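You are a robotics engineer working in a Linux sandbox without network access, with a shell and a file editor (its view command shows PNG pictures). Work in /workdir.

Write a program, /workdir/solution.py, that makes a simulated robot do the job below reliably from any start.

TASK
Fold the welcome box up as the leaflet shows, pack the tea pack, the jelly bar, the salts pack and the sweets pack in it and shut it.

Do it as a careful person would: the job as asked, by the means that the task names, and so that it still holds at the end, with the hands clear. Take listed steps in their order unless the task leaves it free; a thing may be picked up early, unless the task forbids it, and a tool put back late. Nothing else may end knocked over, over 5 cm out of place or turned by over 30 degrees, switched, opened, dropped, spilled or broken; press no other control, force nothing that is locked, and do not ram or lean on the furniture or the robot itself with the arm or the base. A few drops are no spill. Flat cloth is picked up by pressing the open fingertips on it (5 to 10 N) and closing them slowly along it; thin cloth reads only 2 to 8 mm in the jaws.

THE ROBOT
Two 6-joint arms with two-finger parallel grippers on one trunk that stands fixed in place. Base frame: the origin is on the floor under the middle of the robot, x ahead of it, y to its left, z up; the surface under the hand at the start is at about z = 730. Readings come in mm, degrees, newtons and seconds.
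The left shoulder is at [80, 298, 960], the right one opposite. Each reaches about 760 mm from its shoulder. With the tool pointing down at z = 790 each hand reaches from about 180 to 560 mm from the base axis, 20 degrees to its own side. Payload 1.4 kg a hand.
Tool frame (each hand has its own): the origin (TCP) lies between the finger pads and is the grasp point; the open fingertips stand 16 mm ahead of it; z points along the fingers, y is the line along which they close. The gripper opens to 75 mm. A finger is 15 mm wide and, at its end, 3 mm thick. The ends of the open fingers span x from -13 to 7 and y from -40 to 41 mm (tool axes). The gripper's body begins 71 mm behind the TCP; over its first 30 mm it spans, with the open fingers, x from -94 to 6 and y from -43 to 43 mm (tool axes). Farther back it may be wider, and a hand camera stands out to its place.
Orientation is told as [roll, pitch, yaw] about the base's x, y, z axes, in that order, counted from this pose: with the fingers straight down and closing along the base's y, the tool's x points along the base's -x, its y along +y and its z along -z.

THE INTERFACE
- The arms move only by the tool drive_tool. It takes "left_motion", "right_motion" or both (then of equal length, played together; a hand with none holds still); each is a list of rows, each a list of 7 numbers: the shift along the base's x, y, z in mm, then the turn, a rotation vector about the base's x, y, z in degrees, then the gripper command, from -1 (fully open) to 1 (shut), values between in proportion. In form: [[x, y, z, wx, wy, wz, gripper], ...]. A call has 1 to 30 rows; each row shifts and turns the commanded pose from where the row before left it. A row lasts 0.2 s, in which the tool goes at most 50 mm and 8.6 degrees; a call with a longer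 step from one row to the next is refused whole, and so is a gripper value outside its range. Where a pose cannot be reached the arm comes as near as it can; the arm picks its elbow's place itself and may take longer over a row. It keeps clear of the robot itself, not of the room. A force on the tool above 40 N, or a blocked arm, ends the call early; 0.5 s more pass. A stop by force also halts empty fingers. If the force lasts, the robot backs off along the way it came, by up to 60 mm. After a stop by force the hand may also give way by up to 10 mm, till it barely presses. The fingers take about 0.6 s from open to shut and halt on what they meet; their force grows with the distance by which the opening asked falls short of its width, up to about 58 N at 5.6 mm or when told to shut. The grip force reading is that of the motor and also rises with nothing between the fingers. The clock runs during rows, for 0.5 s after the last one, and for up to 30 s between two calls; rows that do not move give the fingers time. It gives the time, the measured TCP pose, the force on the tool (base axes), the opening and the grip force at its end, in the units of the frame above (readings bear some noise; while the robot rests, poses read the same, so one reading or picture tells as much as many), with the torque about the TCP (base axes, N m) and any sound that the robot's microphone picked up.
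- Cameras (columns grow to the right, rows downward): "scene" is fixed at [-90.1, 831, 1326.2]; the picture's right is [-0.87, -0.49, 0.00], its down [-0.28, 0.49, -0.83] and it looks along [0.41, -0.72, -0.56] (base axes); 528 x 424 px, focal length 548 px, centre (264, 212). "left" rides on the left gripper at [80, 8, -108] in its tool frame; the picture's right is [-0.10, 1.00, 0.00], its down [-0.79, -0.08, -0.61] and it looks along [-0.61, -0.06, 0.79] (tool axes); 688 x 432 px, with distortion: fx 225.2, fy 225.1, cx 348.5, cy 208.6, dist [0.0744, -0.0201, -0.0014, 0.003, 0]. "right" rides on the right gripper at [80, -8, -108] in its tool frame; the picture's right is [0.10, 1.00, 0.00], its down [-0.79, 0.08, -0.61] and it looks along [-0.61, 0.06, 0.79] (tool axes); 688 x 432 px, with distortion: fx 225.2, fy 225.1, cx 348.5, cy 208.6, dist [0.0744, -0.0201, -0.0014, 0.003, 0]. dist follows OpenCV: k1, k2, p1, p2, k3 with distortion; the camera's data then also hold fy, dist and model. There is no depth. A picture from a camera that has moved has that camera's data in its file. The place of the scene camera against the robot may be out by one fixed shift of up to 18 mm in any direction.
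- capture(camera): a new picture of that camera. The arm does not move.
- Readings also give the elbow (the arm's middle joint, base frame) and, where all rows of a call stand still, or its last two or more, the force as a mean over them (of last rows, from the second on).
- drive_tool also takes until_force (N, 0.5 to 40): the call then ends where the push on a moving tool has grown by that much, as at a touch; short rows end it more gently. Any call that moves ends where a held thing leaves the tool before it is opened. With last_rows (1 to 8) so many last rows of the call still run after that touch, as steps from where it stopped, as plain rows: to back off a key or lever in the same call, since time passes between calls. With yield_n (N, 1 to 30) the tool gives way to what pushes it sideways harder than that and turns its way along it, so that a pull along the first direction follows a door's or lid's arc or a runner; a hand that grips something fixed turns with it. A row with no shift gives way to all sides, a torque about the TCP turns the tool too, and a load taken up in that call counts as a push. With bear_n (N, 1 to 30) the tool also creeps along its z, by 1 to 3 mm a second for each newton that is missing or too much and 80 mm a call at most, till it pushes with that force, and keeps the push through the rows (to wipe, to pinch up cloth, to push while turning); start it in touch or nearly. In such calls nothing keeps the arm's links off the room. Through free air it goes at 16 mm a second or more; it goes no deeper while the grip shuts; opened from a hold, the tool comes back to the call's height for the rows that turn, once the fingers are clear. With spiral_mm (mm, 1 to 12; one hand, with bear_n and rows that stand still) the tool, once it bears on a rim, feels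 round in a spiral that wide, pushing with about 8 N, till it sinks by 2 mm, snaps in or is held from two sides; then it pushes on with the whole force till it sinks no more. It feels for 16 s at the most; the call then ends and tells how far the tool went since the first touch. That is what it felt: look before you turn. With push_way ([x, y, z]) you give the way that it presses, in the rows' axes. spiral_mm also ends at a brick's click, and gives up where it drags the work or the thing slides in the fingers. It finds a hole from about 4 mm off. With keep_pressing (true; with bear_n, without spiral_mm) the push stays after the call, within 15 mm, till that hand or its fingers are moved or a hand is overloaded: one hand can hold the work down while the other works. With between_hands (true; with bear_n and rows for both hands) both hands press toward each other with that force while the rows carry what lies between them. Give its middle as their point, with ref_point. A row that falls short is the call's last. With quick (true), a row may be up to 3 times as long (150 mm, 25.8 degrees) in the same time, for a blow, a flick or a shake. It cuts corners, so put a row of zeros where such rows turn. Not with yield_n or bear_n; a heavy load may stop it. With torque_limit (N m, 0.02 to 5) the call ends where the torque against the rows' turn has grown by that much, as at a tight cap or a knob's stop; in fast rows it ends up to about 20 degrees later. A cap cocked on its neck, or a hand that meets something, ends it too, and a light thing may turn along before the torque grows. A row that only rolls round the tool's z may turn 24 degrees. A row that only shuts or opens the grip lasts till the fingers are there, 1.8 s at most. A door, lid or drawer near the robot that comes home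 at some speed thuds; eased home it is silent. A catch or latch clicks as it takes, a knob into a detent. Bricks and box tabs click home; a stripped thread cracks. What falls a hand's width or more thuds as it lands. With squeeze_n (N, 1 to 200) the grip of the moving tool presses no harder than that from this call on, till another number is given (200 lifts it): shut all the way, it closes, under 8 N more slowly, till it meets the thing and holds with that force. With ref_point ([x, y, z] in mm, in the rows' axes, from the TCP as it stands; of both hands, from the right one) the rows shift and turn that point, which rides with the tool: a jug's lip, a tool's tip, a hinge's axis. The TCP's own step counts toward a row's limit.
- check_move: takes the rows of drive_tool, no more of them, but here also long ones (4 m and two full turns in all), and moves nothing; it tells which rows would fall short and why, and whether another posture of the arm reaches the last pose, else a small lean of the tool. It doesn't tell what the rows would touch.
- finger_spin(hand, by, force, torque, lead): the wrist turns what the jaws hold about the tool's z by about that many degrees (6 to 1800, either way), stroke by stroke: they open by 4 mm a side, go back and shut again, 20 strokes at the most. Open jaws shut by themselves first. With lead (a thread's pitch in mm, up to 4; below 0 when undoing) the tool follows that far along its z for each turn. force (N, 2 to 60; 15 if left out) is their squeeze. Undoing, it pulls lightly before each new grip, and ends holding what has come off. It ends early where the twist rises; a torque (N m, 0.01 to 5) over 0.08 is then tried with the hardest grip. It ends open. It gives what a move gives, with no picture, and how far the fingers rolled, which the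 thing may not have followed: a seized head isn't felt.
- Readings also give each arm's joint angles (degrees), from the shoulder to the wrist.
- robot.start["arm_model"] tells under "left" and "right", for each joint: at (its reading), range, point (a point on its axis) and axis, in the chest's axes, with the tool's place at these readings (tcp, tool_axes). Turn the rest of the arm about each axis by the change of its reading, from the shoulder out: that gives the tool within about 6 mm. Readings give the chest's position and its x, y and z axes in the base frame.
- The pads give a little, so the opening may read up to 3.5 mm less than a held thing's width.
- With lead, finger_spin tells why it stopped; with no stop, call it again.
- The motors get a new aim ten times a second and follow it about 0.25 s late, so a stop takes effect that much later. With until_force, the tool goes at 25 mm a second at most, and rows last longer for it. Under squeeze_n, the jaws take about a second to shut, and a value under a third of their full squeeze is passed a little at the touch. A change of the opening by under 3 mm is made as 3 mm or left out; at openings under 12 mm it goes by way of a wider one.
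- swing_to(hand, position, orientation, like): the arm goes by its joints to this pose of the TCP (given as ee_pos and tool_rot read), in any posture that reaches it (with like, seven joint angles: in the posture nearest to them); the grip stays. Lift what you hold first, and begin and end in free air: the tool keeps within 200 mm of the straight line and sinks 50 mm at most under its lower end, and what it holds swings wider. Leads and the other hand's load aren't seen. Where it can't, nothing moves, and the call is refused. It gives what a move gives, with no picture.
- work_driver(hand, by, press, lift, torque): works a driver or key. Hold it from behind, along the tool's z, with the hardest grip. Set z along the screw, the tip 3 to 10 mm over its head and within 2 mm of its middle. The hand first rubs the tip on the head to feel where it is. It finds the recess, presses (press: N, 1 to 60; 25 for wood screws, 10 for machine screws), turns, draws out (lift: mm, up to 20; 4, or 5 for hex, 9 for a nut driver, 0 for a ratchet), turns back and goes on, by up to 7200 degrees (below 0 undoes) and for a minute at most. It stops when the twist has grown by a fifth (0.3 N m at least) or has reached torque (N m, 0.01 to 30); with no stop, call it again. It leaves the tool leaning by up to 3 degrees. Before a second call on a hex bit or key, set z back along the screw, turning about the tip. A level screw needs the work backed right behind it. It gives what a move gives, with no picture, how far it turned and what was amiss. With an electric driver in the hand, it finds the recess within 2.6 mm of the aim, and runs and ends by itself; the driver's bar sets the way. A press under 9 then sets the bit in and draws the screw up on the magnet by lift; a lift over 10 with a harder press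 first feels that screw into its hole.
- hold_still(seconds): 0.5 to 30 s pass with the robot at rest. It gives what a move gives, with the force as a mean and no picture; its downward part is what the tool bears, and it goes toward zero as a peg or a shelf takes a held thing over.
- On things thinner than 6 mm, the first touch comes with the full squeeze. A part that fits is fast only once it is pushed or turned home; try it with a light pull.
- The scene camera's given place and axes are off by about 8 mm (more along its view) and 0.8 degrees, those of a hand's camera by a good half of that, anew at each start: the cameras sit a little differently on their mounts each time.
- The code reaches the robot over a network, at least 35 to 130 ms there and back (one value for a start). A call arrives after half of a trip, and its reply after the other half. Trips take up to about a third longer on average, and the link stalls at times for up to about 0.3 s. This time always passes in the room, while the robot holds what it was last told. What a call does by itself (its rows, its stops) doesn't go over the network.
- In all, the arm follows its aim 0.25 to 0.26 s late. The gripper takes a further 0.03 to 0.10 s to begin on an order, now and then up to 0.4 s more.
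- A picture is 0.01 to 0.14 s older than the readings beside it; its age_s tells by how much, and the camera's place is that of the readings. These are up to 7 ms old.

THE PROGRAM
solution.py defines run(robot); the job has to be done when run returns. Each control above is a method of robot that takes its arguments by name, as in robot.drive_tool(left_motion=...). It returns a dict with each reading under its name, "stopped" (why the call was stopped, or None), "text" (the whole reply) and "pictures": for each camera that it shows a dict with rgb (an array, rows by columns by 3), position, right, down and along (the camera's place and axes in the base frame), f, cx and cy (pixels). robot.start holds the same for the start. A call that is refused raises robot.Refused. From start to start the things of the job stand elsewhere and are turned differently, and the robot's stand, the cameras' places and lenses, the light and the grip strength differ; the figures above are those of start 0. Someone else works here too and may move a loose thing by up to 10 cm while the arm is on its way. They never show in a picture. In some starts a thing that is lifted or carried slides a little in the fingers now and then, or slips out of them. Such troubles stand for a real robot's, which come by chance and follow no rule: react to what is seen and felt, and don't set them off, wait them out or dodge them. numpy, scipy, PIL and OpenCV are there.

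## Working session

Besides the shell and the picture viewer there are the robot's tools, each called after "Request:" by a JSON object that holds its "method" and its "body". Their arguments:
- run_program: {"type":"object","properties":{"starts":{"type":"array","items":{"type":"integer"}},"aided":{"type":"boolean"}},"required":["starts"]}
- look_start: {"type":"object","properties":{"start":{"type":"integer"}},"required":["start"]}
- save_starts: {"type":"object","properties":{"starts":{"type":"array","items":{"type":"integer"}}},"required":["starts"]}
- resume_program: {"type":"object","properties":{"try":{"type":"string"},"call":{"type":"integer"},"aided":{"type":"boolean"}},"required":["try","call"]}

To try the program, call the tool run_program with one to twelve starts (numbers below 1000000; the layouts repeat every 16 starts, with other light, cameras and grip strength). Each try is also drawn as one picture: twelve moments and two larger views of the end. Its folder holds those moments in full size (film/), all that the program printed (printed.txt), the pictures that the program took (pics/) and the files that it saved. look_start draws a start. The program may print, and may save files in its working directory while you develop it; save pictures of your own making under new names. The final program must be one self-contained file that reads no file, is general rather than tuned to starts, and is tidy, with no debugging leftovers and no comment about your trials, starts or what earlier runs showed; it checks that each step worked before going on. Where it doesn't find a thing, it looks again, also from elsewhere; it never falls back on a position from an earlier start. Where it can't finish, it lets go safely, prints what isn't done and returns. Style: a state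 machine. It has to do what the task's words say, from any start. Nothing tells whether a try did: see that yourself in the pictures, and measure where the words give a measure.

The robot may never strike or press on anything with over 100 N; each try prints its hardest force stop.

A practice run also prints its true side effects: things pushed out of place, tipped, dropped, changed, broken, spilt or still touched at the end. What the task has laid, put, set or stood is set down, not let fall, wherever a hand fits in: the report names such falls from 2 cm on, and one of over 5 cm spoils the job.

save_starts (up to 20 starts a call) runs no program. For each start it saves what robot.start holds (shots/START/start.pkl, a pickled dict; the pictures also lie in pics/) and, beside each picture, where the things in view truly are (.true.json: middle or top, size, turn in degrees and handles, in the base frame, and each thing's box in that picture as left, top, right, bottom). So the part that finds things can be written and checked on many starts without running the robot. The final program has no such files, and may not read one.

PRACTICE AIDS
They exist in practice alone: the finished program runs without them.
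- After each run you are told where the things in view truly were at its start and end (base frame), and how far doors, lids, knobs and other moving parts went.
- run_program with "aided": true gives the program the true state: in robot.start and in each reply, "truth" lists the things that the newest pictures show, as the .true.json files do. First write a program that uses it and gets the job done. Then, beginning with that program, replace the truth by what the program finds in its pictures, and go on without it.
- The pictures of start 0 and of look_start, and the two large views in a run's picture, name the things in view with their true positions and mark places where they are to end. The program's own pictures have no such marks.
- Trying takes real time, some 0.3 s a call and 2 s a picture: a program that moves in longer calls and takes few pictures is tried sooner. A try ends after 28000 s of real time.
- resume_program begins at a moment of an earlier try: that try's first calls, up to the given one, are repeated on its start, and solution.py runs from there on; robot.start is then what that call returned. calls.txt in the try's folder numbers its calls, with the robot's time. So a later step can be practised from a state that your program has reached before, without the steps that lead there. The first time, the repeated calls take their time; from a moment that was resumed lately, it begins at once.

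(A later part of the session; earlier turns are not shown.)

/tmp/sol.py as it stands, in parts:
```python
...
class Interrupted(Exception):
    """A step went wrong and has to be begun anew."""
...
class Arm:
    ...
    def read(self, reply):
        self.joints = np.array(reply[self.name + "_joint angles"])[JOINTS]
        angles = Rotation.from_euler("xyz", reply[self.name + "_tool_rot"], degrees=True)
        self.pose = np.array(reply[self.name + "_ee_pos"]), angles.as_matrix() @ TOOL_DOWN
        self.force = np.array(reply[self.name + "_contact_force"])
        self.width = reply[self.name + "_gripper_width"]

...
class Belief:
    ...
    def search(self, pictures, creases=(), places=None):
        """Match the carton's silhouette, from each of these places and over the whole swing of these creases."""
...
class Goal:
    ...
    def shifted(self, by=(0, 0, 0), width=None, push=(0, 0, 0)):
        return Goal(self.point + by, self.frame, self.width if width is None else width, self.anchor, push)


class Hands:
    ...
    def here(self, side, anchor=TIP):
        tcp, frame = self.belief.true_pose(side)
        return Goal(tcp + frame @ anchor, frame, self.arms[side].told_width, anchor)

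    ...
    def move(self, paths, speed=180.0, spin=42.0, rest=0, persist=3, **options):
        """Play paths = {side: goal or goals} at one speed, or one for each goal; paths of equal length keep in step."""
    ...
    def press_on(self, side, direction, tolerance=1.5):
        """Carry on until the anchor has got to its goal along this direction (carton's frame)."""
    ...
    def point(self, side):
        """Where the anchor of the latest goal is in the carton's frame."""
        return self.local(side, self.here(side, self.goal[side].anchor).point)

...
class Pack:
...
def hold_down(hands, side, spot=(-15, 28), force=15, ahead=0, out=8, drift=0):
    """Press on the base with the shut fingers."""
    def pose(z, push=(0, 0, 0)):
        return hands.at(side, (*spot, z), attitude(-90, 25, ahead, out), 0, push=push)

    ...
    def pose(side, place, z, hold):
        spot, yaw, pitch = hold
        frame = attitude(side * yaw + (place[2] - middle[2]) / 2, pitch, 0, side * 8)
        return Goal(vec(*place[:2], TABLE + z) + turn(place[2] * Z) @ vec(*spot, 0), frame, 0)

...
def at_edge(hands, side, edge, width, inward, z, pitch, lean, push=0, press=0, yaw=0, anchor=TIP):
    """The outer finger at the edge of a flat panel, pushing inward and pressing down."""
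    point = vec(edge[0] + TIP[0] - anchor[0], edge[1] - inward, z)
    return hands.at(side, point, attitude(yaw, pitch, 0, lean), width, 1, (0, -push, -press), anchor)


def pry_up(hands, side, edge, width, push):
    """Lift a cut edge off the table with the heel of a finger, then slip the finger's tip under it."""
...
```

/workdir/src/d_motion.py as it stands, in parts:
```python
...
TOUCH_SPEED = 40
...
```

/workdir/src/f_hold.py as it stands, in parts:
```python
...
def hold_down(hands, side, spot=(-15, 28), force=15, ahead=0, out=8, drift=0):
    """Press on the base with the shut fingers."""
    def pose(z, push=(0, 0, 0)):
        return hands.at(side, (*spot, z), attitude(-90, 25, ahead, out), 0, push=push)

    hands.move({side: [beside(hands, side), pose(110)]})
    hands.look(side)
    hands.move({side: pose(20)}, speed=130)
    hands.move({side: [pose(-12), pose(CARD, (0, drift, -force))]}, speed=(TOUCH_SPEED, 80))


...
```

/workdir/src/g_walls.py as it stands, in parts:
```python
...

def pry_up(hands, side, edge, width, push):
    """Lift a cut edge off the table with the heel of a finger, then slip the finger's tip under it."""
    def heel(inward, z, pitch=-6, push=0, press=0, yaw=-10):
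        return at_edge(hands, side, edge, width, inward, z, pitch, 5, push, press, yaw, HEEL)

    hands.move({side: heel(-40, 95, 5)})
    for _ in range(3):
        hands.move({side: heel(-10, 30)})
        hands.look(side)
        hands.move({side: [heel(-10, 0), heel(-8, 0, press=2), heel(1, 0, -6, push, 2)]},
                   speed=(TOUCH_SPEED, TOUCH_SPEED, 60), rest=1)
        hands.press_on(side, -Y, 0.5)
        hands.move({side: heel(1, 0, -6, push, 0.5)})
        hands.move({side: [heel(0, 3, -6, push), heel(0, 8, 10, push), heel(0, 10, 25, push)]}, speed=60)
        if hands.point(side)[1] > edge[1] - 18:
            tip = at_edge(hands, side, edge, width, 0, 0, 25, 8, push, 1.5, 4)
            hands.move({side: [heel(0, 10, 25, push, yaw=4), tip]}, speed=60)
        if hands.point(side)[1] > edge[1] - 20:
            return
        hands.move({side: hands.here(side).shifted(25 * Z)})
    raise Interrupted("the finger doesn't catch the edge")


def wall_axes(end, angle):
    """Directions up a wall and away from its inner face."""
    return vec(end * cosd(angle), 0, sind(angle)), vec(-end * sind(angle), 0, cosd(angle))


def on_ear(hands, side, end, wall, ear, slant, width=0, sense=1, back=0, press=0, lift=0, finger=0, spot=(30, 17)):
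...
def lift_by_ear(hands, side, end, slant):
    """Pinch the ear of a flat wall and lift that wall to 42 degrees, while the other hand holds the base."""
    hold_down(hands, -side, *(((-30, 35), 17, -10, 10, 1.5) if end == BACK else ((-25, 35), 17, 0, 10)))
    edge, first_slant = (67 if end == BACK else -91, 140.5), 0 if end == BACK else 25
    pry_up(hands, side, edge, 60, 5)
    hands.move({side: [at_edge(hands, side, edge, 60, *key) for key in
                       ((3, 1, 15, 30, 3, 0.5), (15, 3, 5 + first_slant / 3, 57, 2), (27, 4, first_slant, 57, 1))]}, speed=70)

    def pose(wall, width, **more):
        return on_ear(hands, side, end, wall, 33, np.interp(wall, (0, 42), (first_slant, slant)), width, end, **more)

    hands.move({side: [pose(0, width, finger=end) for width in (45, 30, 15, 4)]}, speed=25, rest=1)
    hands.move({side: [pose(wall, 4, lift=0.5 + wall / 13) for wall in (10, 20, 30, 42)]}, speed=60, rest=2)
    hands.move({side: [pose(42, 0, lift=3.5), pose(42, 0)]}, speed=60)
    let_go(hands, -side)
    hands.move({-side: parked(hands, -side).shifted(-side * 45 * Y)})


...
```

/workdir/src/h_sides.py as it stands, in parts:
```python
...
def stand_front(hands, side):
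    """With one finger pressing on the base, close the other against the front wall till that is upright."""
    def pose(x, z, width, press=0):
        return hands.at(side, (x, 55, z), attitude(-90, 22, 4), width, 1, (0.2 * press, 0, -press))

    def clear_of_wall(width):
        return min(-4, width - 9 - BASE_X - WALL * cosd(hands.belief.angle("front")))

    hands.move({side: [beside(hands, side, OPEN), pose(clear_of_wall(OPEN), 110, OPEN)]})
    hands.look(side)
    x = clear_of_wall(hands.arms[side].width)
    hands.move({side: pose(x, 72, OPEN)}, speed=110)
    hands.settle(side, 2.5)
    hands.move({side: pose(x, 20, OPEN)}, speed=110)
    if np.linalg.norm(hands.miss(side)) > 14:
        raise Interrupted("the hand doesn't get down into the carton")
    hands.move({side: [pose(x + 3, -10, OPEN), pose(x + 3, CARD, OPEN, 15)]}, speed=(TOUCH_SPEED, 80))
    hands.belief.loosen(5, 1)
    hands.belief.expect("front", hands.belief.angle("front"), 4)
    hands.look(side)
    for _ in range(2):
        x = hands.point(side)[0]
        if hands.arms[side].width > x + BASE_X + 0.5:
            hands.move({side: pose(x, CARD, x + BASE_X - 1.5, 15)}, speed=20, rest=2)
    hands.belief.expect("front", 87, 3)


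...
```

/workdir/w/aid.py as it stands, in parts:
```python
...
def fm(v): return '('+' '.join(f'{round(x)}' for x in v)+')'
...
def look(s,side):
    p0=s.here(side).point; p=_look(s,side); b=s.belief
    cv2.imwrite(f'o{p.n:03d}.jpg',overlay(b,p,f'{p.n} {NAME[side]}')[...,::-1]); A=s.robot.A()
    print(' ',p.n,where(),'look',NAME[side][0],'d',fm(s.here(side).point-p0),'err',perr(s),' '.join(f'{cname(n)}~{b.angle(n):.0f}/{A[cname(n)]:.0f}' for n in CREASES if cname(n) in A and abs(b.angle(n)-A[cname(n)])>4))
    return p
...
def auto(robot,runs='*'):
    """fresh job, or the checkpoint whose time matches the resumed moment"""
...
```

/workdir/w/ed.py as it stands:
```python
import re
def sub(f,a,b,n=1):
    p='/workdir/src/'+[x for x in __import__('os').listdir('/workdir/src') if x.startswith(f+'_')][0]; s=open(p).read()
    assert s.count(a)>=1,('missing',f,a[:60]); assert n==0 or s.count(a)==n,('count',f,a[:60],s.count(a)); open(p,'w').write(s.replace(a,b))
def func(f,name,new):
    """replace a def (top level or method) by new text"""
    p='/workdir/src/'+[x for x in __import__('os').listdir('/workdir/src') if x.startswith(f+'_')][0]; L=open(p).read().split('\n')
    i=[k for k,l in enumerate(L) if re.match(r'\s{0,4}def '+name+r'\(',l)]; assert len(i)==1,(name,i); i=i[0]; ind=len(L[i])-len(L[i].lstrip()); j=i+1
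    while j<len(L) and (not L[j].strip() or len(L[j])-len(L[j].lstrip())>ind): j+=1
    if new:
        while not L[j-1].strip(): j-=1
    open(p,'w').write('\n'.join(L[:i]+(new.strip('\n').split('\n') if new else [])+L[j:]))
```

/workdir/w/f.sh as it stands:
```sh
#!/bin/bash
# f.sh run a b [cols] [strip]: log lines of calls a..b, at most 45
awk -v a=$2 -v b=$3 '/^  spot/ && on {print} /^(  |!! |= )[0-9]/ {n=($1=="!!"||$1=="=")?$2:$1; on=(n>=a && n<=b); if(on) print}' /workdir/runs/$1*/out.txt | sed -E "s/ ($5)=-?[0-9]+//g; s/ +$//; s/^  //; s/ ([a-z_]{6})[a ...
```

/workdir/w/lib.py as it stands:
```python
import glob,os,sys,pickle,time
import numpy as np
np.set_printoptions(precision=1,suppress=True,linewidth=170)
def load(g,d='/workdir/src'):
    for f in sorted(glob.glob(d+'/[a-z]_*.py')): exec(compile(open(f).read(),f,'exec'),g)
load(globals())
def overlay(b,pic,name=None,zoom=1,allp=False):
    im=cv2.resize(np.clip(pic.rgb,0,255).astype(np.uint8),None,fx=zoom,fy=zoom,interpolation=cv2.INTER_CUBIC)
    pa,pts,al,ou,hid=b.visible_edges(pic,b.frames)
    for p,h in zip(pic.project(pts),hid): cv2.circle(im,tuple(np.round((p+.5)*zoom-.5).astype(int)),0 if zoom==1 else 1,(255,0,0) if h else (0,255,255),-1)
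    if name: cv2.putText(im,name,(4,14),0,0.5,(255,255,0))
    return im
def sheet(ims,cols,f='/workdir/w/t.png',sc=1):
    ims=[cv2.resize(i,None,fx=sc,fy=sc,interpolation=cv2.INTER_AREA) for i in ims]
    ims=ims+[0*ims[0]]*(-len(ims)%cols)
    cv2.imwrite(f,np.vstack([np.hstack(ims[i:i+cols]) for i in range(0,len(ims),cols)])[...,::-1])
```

```bash
cd /workdir/w; python - <<'E'
from ed import *
sub('f','''    hands.move({side: [pose(-12), pose(CARD, (0, drift, -force))]}, speed=(TOUCH_SPEED, 80))''','''    hands.move({side: pose(-8)}, speed=TOUCH_SPEED)
    hands.move({side: pose(CARD, (0, drift, -force))}, speed=130)''')
sub('h','''    hands.move({side: [pose(x + 3, -10, OPEN), pose(x + 3, CARD, OPEN, 15)]}, speed=(TOUCH_SPEED, 80))''','''    hands.move({side: pose(x + 3, -8, OPEN)}, speed=TOUCH_SPEED)
    hands.move({side: pose(x + 3, CARD, OPEN, 15)}, speed=130)''')
E
cat > /workdir/w/exp_pry.py <<'E'
from aid import *
def trial(hands,side,name,edge=(67,140.5),width=60,push=5,pitch=-6,lean=5,yaw=-10,lifts=None,fine=False,press=2,speed=60):
    def heel(inward,z,p=pitch,push=0,press=0): return at_edge(hands,side,edge,width,inward,z,p,lean,push,press,yaw,HEEL)
    A=lambda: hands.robot.A().get('LR'[side<0]+'BE',np.nan)
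    hands.move({side:heel(-10,30)}); hands.look(side)
    hands.move({side:[heel(-10,0),heel(-8,0,press=press),heel(1,0,pitch,push,press)]},speed=(40,40,60),rest=1)
    hands.press_on(side,-Y,.5); p0=hands.point(side); out=[]
    hands.move({side:heel(1,0,pitch,push,.5)}); out.append((hands.point(side),A()))
    lifts=lifts or [(3,pitch),(8,10),(10,25)]
    if fine:
        for z,p in lifts:
            hands.move({side:heel(0,z,p,push)},speed=speed); out.append((hands.point(side),A()))
    else:
        hands.move({side:[heel(0,z,p,push) for z,p in lifts]},speed=speed); out.append((hands.point(side),A()))
    print('T',name,'OK ' if out[-1][0][1]>edge[1]-18 else 'BAD',fm(p0[1:]),' '.join(f'{fm(p[1:])}{a:.1f}' for p,a in out))
    hands.move({side:hands.here(side).shifted(25*Z+side*10*Y)})
E
cat > /workdir/solution.py <<'E'
import sys; sys.path.insert(0,'/workdir/w')
from exp_pry import *
@main
def run(robot):
    job=auto(robot,'090_start6'); h=job.hands; s=RIGHT
    hold_down(h,LEFT,(-30,35),17,-10,10,1.5)
    h.move({s:at_edge(h,s,(67,140.5),60,-40,95,5,5,0,0,-10,HEEL)})
    F=[(1,-6),(2,-6),(4,-6),(6,-6),(8,-6),(8,3),(9,12),(10,25)]
    trial(h,s,'fine',lifts=F,fine=True)
    trial(h,s,'fine0',lifts=[(3,-6),(5,2),(8,10),(9,18),(10,25)],fine=True)
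    trial(h,s,'late',lifts=[(4,-6),(9,-6),(10,10),(10,25)])
    trial(h,s,'lean12',lean=12)
    trial(h,s,'lean20',lean=20)
    trial(h,s,'pitch-13',pitch=-13)
    trial(h,s,'pitch0',pitch=0)
    trial(h,s,'push7',push=7)
    trial(h,s,'push3.5',push=3.5)
    trial(h,s,'yaw0',yaw=0)
    trial(h,s,'yaw-20',yaw=-20)
    trial(h,s,'x74',edge=(74,140.5))
    trial(h,s,'x57',edge=(57,140.5))
    trial(h,s,'base')
E
```

```text
(no output)
```

Request:
{"method": "resume_program", "body": {"try": "090_start6", "call": 81, "aided": true}}

```text
start 6: the program ran to its end; ended at 233 s after 103 calls; force stops 0; side effects: welcome box is still touched; picture: runs/091_start6/film.png
truly, at the start (base frame, mm): welcome box middle [378.0, 159.0, 731.0], turned -92.0 degrees; tea pack middle [400.0, 441.0, 738.0], turned -56.0 degrees; welcome box inside top [382.0, 159.0, 732.0], turned -92.0 degrees; jelly bar middle [593.0, 319.0, 738.0], turned -72.0 degrees; salts pack middle [278.0, -123.0, 738.0], turned 2.0 degrees; sweets pack middle [462.0, -115.0, 738.0], turned -167.0 degrees; welcome box left front ear middle [299.0, 278.0, 731.0], turned to -0.0 degrees (shut 90.0, open 0.0); welcome box right front ear middle [291.0, 47.0, 731.0], turned to -0.0 degrees (shut 90.0, open 0.0); welcome box right inner wall middle [371.0, -24.0, 731.0], turned to 0.0 degrees (shut 90.0, open 0.0); welcome box right wall top middle [372.0, 7.0, 731.0], turned to 0.0 degrees (shut 90.0, open 0.0); welcome box left outer wall middle [382.0, 281.0, 731.0], turned to -0.0 degrees (shut 90.0, open 0.0); welcome box right outer wall middle [373.0, 37.0, 731.0], turned to 0.0 degrees (shut 90.0, open 0.0); welcome box left wall top middle [383.0, 312.0, 731.0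], turned to 0.0 degrees (shut 90.0, open 0.0); welcome box front wall middle [294.0, 162.0, 731.0], turned to 0.0 degrees (shut 90.0, open 0.0); welcome box left inner wall middle [384.0, 342.0, 731.0], turned to 0.0 degrees (shut 90.0, open 0.0); welcome box left back ear middle [465.0, 272.0, 731.0], turned to 0.0 degrees (shut 90.0, open 0.0)
truly, at the end (base frame, mm): welcome box middle [367.0, 16.0, 731.0], turned -81.0 degrees; tea pack middle [400.0, 441.0, 738.0], turned -56.0 degrees; welcome box inside top [371.0, 17.0, 732.0], turned -81.0 degrees; jelly bar middle [489.0, 486.0, 738.0], turned -1.0 degrees; sweets pack middle [460.0, -333.0, 738.0], turned 179.0 degrees; welcome box right back ear middle [467.0, -84.0, 732.0], turned to 1.4 degrees (shut 90.0, open 0.0); welcome box front wall middle [284.0, 2.0, 731.0], turned to 0.2 degrees (shut 90.0, open 0.0); welcome box right outer wall middle [386.0, -104.0, 731.0], turned to 0.0 degrees (shut 90.0, open 0.0); welcome box right wall top middle [391.0, -135.0, 731.0], turned to 0.3 degrees (shut 90.0, open 0.0); welcome box left outer wall middle [347.0, 136.0, 731.0], turned to 0.1 degrees (shut 90.0, open 0.0); welcome box left front ear middle [266.0, 117.0, 731.0], turned to 0.1 degrees (shut 90.0, open 0.0); welcome box right inner wall middle [396.0, -165.0, 731.0], turned to 0.1 degrees (shut 90.0, open 0.0); welcome box left wall top middle [342.0, 167.0, 731.0], turned to -0.1 degrees (shut 90.0, open 0.0); welcome box right lid wing middle [551.0, -61.0, 731.0], turned to 0.1 degrees (shut 90.0, open 0.0); welcome box back wall middle [450.0, 30.0, 731.0], turned to -0.0 degrees (shut 90.0, open 0.0); welcome box left back ear middle [430.0, 143.0, 731.0], turned to 0.0 degrees (shut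 90.0, open 0.0)
truly, parts that move: welcome box left front ear turns from 90 (shut) to 0 (open) degrees: -0 at the start, -0 to 0.1 on the way, 0.1 at the end; welcome box right front ear turns from 90 (shut) to 0 (open) degrees: -0 at the start, -0 to 0.1 on the way, 0.1 at the end; welcome box right inner wall turns from 90 (shut) to 0 (open) degrees: 0 at the start, 0 to 0.2 on the way, 0.1 at the end; welcome box right wall top turns from 90 (shut) to 0 (open) degrees: 0 at the start, -0.1 to 0.4 on the way, 0.3 at the end; welcome box left outer wall turns from 90 (shut) to 0 (open) degrees: -0 at the start, -0.1 to 0.2 on the way, 0.1 at the end; welcome box right outer wall turns from 90 (shut) to 0 (open) degrees: 0 at the start, 0 to 0.1 on the way, 0 at the end; welcome box left wall top turns from 90 (shut) to 0 (open) degrees: 0 at the start, -0.1 to 0.8 on the way, -0.1 at the end; welcome box front wall turns from 90 (shut) to 0 (open) degrees: 0 at the start, 0 to 0.2 on the way, 0.2 at the end
```

```bash
cd /workdir; grep -E '^(T|!!|EXC|resume|  File|[A-Za-z]*Error)' runs/091*/out.txt | cut -c1-200
```

```text
resume (np.float64(0.0), '/workdir/runs/090_start6/mark_81.pkl')
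T fine BAD (115 -2) (113 -1)-0.0 (112 1)-0.0 (113 1)-0.0 (114 1)-0.0 (113 4)-0.0 (113 5)-0.0 (112 9)-0.0 (111 12)-0.0 (110 15)-0.0
T fine0 BAD (133 -5) (132 -2)3.0 (132 -1)3.7 (132 4)8.3 (130 9)13.8 (113 13)-0.0 (112 14)-0.0
T late BAD (134 -4) (133 -2)2.6 (112 15)-0.0
T lean12 BAD (134 -4) (115 -2)-0.0 (113 14)-0.0
T lean20 BAD (116 0) (115 4)-0.0 (114 16)-0.0
T pitch-13 BAD (141 -4) (139 -3)0.0 (112 14)0.0
T pitch0 BAD (134 -3) (114 -1)-0.0 (113 14)-0.0
T push7 BAD (129 -4) (129 -1)4.2 (99 17)0.2
T push3.5 BAD (134 -5) (134 -1)3.2 (121 12)0.9
T yaw0 BAD (134 -4) (134 -1)2.7 (112 12)1.1
T yaw-20 OK  (133 -4) (133 -3)2.8 (132 10)14.6
T x74 BAD (133 -4) (133 -2)3.0 (111 15)0.7
T x57 BAD (133 -4) (134 -2)3.6 (111 14)1.3
T base OK  (134 -5) (133 -1)3.7 (131 10)15.1
```

```bash
cd /workdir/w; python - <<'E'
from ed import *
func('g','pry_up','''def pry_up(hands, side, edge, width, push):
    """Lift a cut edge off the table with the heel of a finger, then slip the finger's tip under it.

    The edge slides off the heel if it is lifted far, so heights count from where the table is felt; that is returned.
    """
    def heel(inward, z, pitch=-6, push=0, press=0, yaw=-10):
        return at_edge(hands, side, edge, width, inward, floor + z, pitch, 5, push, press, yaw, HEEL)

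    floor = 0
    hands.move({side: heel(-40, 95, 5)})
    for _ in range(3):
        hands.move({side: heel(-10, 30)})
        hands.look(side)
        hands.move({side: [heel(-10, 0), heel(-9, 0, press=3)]}, speed=TOUCH_SPEED)
        floor = np.clip(hands.point(side)[2] + 1, -5, 4)
        hands.move({side: heel(1, 0, -6, push, 2)}, speed=60, rest=1)
        hands.press_on(side, -Y, 0.5)
        floor = np.clip(hands.point(side)[2] + 1, -5, 4)
        hands.move({side: heel(1, 0, -6, push, 0.5)})
        hands.move({side: [heel(0, 2, -6, push), heel(0, 6, 10, push), heel(0, 7.5, 25, push)]}, speed=60)
        if hands.point(side)[1] > edge[1] - 18:
            tip = at_edge(hands, side, edge, width, 0, floor, 25, 8, push, 1.5, 4)
            hands.move({side: [heel(0, 7.5, 25, push, yaw=4), tip]}, speed=60)
        if hands.point(side)[1] > edge[1] - 20:
            return floor
        hands.move({side: hands.here(side).shifted(25 * Z)})
    raise Interrupted("the finger doesn't catch the edge")
''')
sub('g','''    pry_up(hands, side, edge, 60, 5)
    hands.move({side: [at_edge(hands, side, edge, 60, *key) for key in
                       ((3, 1, 15, 30, 3, 0.5), (15, 3, 5 + first_slant / 3, 57, 2), (27, 4, first_slant, 57, 1))]}, speed=70)
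''','''    floor = min(pry_up(hands, side, edge, 60, 5), 0)
    keys = (3, 1, 15, 30, 3, 0.5), (15, 3, 5 + first_slant / 3, 57, 2), (27, 4, first_slant, 57, 1)
    hands.move({side: [at_edge(hands, side, edge, 60, inward, floor + z, *more) for inward, z, *more in keys]}, speed=70)
''')
E
cd ..; cat > w/lk.sh <<'E'
#!/bin/bash
# lk.sh run_start a b : lock details
N=${N:-70} bash /workdir/w/f.sh $1 $2 $3 ${C:-120} 'LLW|RLW|LID|TF|'${4:-XX} | grep -vE 'park|inspec|releas|withdr' | sed -E 's/ B\(([0-9]+) (-?[0-9]+) (-?[0-9]+)\)(-?[0-9]+)/ \1,\2,\4/; s/ F\(/(/g; s/ ([a-z_]{6}):/ \1/'
E
for s in 5 13; do grep -E '^# (SIDE|LOCK)' runs/090_start$s/out.txt | cut -c1-110; done;  bash w/lk.sh 090_start13 212 260 'LFE|LBE|LOW|RBE' | head -32
```

```text
# SIDE_WALLS 210-232 t=395 B(375 -24 0)-9 LBE=73 LFE=84 RBE=80 RFE=82
# SIDE_WALLS 232-255 t=427 B(374 -7 0)-3 LBE=73 LFE=84 RBE=80 RFE=82
# SIDE_WALLS 255-276 t=466 B(374 -7 0)-3 LBE=74 LFE=84 LOW=40 RFE=82
# SIDE_WALLS 276-297 t=504 B(374 -5 0)-3 LBE=73 LFE=84 LOW=39 RFE=83 ROW=39
# LOCK 297-345 t=580 B(390 101 0)-13 LFE=82 LOW=37 RFE=83 RLW=-18 ROW=50
# LOCK 345-369 t=614 B(373 12 0)-11 LFE=82 LOW=36 RFE=72 RLW=-18 ROW=38
# LOCK 369-393 t=648 B(374 3 0)-9 LFE=82 LOW=36 RFE=73 RLW=-18 ROW=40
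# LOCK 393-441 t=722 B(393 114 0)-18 LFE=84 LOW=34 RFE=83 RLW=-18 ROW=51
# SIDE_WALLS 170-191 t=360 B(376 -8 0)-7 LBE=79 LFE=82 LOW=41 RBE=80 RFE=81
# SIDE_WALLS 191-212 t=400 B(376 -7 0)-7 LBE=78 LFE=82 LOW=40 RBE=80 RFE=81 ROW=40
# LOCK 212-261 t=478 B(402 100 0)-20 LFE=82 LOW=38 RFE=81 RLW=-19 ROW=50
# LOCK 261-283 t=512 B(371 21 0)-18 LFE=81 LOW=37 RFE=66 RLW=-19 ROW=43
# LOCK 283-303 t=539 B(371 21 0)-18 LFE=81 LOW=37 RFE=66 RLW=-19 ROW=43
# LOCK 303-320 t=564 B(371 21 0)-18 LFE=81 LOW=37 RFE=66 RLW=-19 ROW=43
213 stand_41 r(-13 56 112)(0 0 0) w73.4 376,-7,-7 BW=58 FW=66 RFE=81 ROW=40
214 stand_42 look r d (2 -2 0) err (-1 5 2)
215 stand_44 r(-12 54 76)(0 -1 0) w73.4 376,-7,-7 BW=58 FW=66 RFE=81 ROW=40
216 stand_45 r(-14 56 72)(1 0 0) w73.4 376,-7,-7 BW=58 FW=66 RFE=81 ROW=40
217 stand_46 r(-13 54 25)(0 0 0) w73.4 376,-7,-7 BW=58 FW=66 RFE=81 ROW=40
218 stand_49 r(-10 55 1)(-3 1 16) w73.2 376,-7,-7 BW=58 FW=66 RFE=81 ROW=40
219 stand_52 look r d (0 1 1) err (-1 4 1)
220 stand_56 r(-12 54 2)(-3 0 13) w45.4 376,-7,-7 BW=59 FW=91 RFE=88 ROW=38
221 stand_56 r(-14 55 2)(-4 1 12) w43.2 376,-7,-7 BW=59 FW=92 RFE=88 ROW=38
222 stand_68 l(14 91 94)(-2 2 0) w36.0 376,-7,-7 FW=92 RFE=88 ROW=38
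223 stand_69 look l d (0 0 0) err (-2 5 2) LFE~83/88 RFE~82/88 ROW~43/38
224 stand_71 l(43 92 37)(0 -1 0) w36.0 376,-7,-7 FW=92 RFE=88 ROW=38
225 stand_72 l(42 91 35)(-1 1 -1) w1.2 377,-6,-6 FW=92 RFE=88 ROW=38
226 stand_75 l(25 92 26)(-4 1 6) w1.2 377,-6,-6 FW=92 RFE=88 ROW=37
227 stand_76 l(23 90 23)(-6 3 15) w1.2 377,-6,-6 FW=92 RFE=88 ROW=37
231 lock:306 look r d (-2 2 -3) err (-7 0 1)
232 roll_s131 r(-1 191 44)(-1 0 0) 379,-6,-7 BW=88 ROW=37
233 roll_s132 r(0 166 39)(1 0 0) 379,-6,-7 RFE=81 ROW=37
234 roll_s133 r(-17 90 81)(-1 -2 0) w30.0 377,-4,-8 RFE=89 ROW=86
235 roll_s140 r(-21 78 81)(-1 -1 0) w30.0 376,-3,-9 RFE=90 RIW=6 ROW=90 RWT=8
236 roll_s140 r(-22 76 75)(-1 -2 2) w30.0 373,1,-12 RFE=90 RIW=7 ROW=90 RWT=9
237 roll_s140 r(-25 78 67)(0 -2 2) w26.9 372,2,-13 RFE=90 RIW=4 ROW=90 RWT=6
238 roll_s140 r(-27 78 60)(-1 -2 4) w29.8 371,3,-14 RFE=90 ROW=90 RWT=3
239 roll_s140 r(-26 85 59)(0 -1 1) w30.0 371,3,-14 RFE=88 ROW=86
240 roll_s140 r(-29 103 46)(-1 0 -1) w26.9 371,3,-14 RFE=84 ROW=69
241 roll_s140 r(-29 109 40)(0 0 0) w26.9 371,3,-14 RFE=83 ROW=64
242 roll_s140 r(-26 90 56)(1 0 -1) w30.0 371,4,-14 RFE=87 ROW=78
243 roll_s140 r(-28 74 56)(-1 -2 1) w32.6 369,7,-16 RFE=90 ROW=90
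244 roll_s140 r(-29 77 41)(0 -1 1) w35.8 369,7,-16 RFE=89 ROW=87
245 roll_s140 r(-28 84 31)(-1 0 1) w32.9 369,7,-16 RFE=88 RIW=4 ROW=86 RWT=4
246 roll_s140 r(-26 92 29)(-1 -1 0) w24.0 370,7,-16 RFE=89 RIW=4 ROW=89 RWT=4
247 roll_s140 r(-23 95 30)(0 0 0) w16.8 371,6,-15 RFE=90 RIW=6 ROW=90 RWT=7
```

```bash
cd /workdir; cat > w/rl.py <<'E'
import re,sys,glob
for run in sys.argv[1:]:
  for f in sorted(glob.glob(f'/workdir/runs/{run}*/out.txt'),key=lambda s:int(re.search(r'start(\d+)',s)[1])):
    L=open(f).read().split('\n'); i=0; hold=''
    B=lambda l:(lambda m:[int(m[k]) for k in (1,2,4)])(re.search(r'B\((-?\d+) (-?\d+) (-?\d+)\)(-?\d+)',l))
    A=lambda l,k:(re.search(r' '+k+r'=(-?\d+)',l) or [0,'-'])[1]
    while i<len(L):
        l=L[i]
        if re.match(r'  \d+ (stand_back|clamp_side_wall|stand_front|hold_\w+)',l) and ' look' not in l: hold=l.split()[1][:7]+' '+re.search(r'[lr]\([^)]*\)',l)[0]+re.search(r'F\([^)]*\)',l)[0][1:]
        if re.match(r'  \d+ roll_side',l):
            R=[]
            while i<len(L) and not L[i].startswith('#'):
                R.append(L[i]); i+=1
            r=[x for x in R if re.match(r'  \d+ roll_side',x)]; s='R' if ' r(' in r[0] else 'L'; k=r[3:] if len(r)>12 else r
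            b0=B(r[0]); b=B(k[min(3,len(k)-1)]); p=[x for x in R if re.match(r'  \d+ pinch_flat',x)] or r[-1:]
            print(f.split('/')[-2][:3],f.split('start')[1][:2].strip('/'),r[0].split()[0],s,hold,'d',*[x-y for x,y in zip(b,b0)],'T',*[A(x,s+'WT') for x in k[:7]],'>',A(p[-1],s+'WT'),A(p[-1],s+'IW'),'FW',next((A(x,'FW') for x in R if A(x,'FW')!='-'),'-'),'clk' if any('click, click' in x for x in R) else 'c1' if any('click' in x for x in R) else '---')
        i+=1
E
python w/rl.py 083 089 090
```

```text
083 0 294 R stand_b l(25 91 17)(-2 -1 10) d -5 4 -4 T 10 16 32 60 78 90 94 > 77 103 FW 83 clk
083 0 351 L clamp_s r(-19 95 23)(0 0 12) d 0 0 0 T 13 26 47 66 73 95 98 > 74 106 FW 91 clk
089 1 295 R stand_b l(21 92 14)(-7 0 15) d -3 2 -2 T 11 26 48 67 81 88 90 > 78 102 FW 83 clk
089 1 335 L clamp_s r(-21 93 18)(-6 0 14) d 0 0 0 T 12 29 42 68 82 97 100 > 74 106 FW 87 clk
089 3 268 R stand_b l(26 90 18)(-3 0 13) d -3 2 -2 T 12 25 40 61 81 87 90 > 64 116 FW 83 ---
089 3 328 R stand_b l(24 95 16)(-2 0 13) d 0 1 0 T 46 46 43 29 40 54 68 > 70 110 FW 83 clk
089 3 390 L clamp_s r(-19 90 22)(-2 1 12) d 0 0 0 T 11 23 41 61 79 97 101 > 74 106 FW 87 clk
089 9 274 R stand_b l(20 93 20)(-4 0 14) d 0 0 0 T 12 23 36 55 77 98 102 > 73 107 FW 90 clk
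089 9 319 L clamp_s r(-18 94 20)(-3 0 13) d 0 0 0 T 16 33 47 64 74 96 98 > 73 107 FW 90 clk
089 10 284 R stand_b l(25 91 23)(-6 0 15) d -4 3 -3 T 11 23 40 64 79 84 89 > 73 108 FW 86 clk
089 10 328 L clamp_s r(-18 94 20)(-2 0 14) d 0 0 0 T 15 26 41 60 66 92 100 > 72 108 FW 87 clk
090 0 402 R stand_b l(20 92 11)(-1 -2 9) d -8 8 -6 T 10 15 27 49 26 23 23 > 24 - FW 80 ---
090 0 451 R stand_b l(23 96 14)(1 2 16) d 0 0 0 T 31 38 46 56 83 89 91 > 57 121 FW 82 ---
090 0 511 R stand_b l(27 90 20)(2 0 6) d -3 6 -3 T 66 69 69 74 26 61 60 > 50 132 FW 72 ---
090 2 336 R stand_b l(22 92 20)(-4 1 12) d -2 2 -1 T 13 27 47 65 73 83 86 > 62 118 FW 84 clk
090 2 407 R stand_b l(25 93 19)(-2 0 11) d 0 0 0 T 88 88 88 87 87 87 87 > 87 92 FW 91 ---
090 2 462 R stand_b l(25 92 19)(-3 1 11) d 0 0 0 T 87 87 87 87 87 87 87 > 87 93 FW 88 ---
090 4 373 R stand_b l(21 95 18)(-1 -2 16) d 0 0 0 T 15 29 46 61 77 94 96 > 73 107 FW 90 ---
090 4 421 R stand_b l(23 105 18)(-1 1 17) d 0 0 0 T 84 84 84 84 84 83 83 > 83 96 FW 89 ---
090 4 468 R stand_b l(23 104 17)(-5 0 14) d 0 0 0 T 83 83 83 83 83 83 83 > 83 96 FW 87 ---
090 4 515 R stand_b l(22 101 18)(-5 0 16) d 0 0 0 T 82 82 82 82 82 82 82 > 82 97 FW 86 ---
090 5 316 R stand_b l(22 90 19)(-2 0 11) d -4 7 -3 T 10 13 10 5 - - - > 9 8 FW 80 ---
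090 5 412 R stand_b l(26 90 21)(-2 0 11) d -14 15 -11 T 9 11 5 - - - - > 12 11 FW 80 ---
090 7 327 R stand_b l(23 90 18)(-2 2 10) d -7 7 -5 T 11 24 38 54 71 88 90 > 66 114 FW 87 clk
090 7 369 L clamp_s r(-18 94 22)(-2 0 14) d 1 0 0 T 16 32 47 71 77 95 97 > 70 110 FW 87 clk
090 11 273 R stand_b l(18 92 12)(-2 0 10) d -3 4 -3 T 14 31 50 70 83 88 90 > 72 108 FW 86 clk
090 11 313 L clamp_s r(-17 93 20)(-3 -1 15) d 0 0 0 T 12 33 47 72 83 96 100 > 70 110 FW 87 clk
090 12 329 R stand_b l(21 92 19)(-4 1 11) d -7 7 -5 T 9 12 18 43 21 19 19 > 20 - FW 79 ---
090 12 405 R stand_b l(23 92 19)(-4 0 13) d 0 2 -1 T 24 34 40 52 79 90 94 > 58 120 FW 86 clk
090 12 449 L clamp_s r(-16 94 24)(-1 1 8) d 0 0 0 T 12 27 39 54 69 97 101 > 74 107 FW 87 clk
090 13 232 R stand_b l(23 90 23)(-6 3 15) d -8 9 -7 T 8 9 6 3 - - - > 9 8 FW 79 ---
090 14 458 R stand_b l(27 92 19)(-4 0 13) d -3 3 -2 T 6 10 8 4 - - - > 10 9 FW 78 ---
090 14 524 R stand_b l(25 93 18)(-4 0 12) d 0 2 -1 T 6 11 9 5 - - - > 12 10 FW 78 ---
090 14 606 R stand_b l(27 91 19)(-3 2 13) d 0 1 -1 T 7 11 17 47 24 24 24 > 63 - FW 64 ---
090 14 683 R stand_b l(25 90 19)(-4 0 13) d 0 0 0 T 26 30 36 63 58 54 52 > -10 120 FW 91 ---
```

```bash
cd /workdir; wc -l src/*.py; cat w/go.sh; cat w/build.sh; ls
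```

```text
  122 src/a_geometry.py
  112 src/b_carton.py
  401 src/c_vision.py
  226 src/d_motion.py
   86 src/e_things.py
  105 src/f_hold.py
  136 src/g_walls.py
  179 src/h_sides.py
  135 src/i_packing.py
  138 src/j_lid.py
  385 src/k_job.py
 2025 total
#!/bin/bash
# go.sh UNTIL [strict] [runs-glob] [extra]
cat > /workdir/solution.py <<EOT
import sys; sys.path.insert(0,'/workdir/w')
from aid import *
@main
def run(robot):
    CFG.update(until='$1',strict=${2:-0})
    job=auto(robot,'${3:-}')
    job.attempts['recovery']=0
    $4
    job.run()
EOT
#!/bin/bash
cat /workdir/src/[a-k]_*.py > ${1:-/workdir/solution.py}
pics
runs
shots
solution.py
src
src_old
start0
w
```

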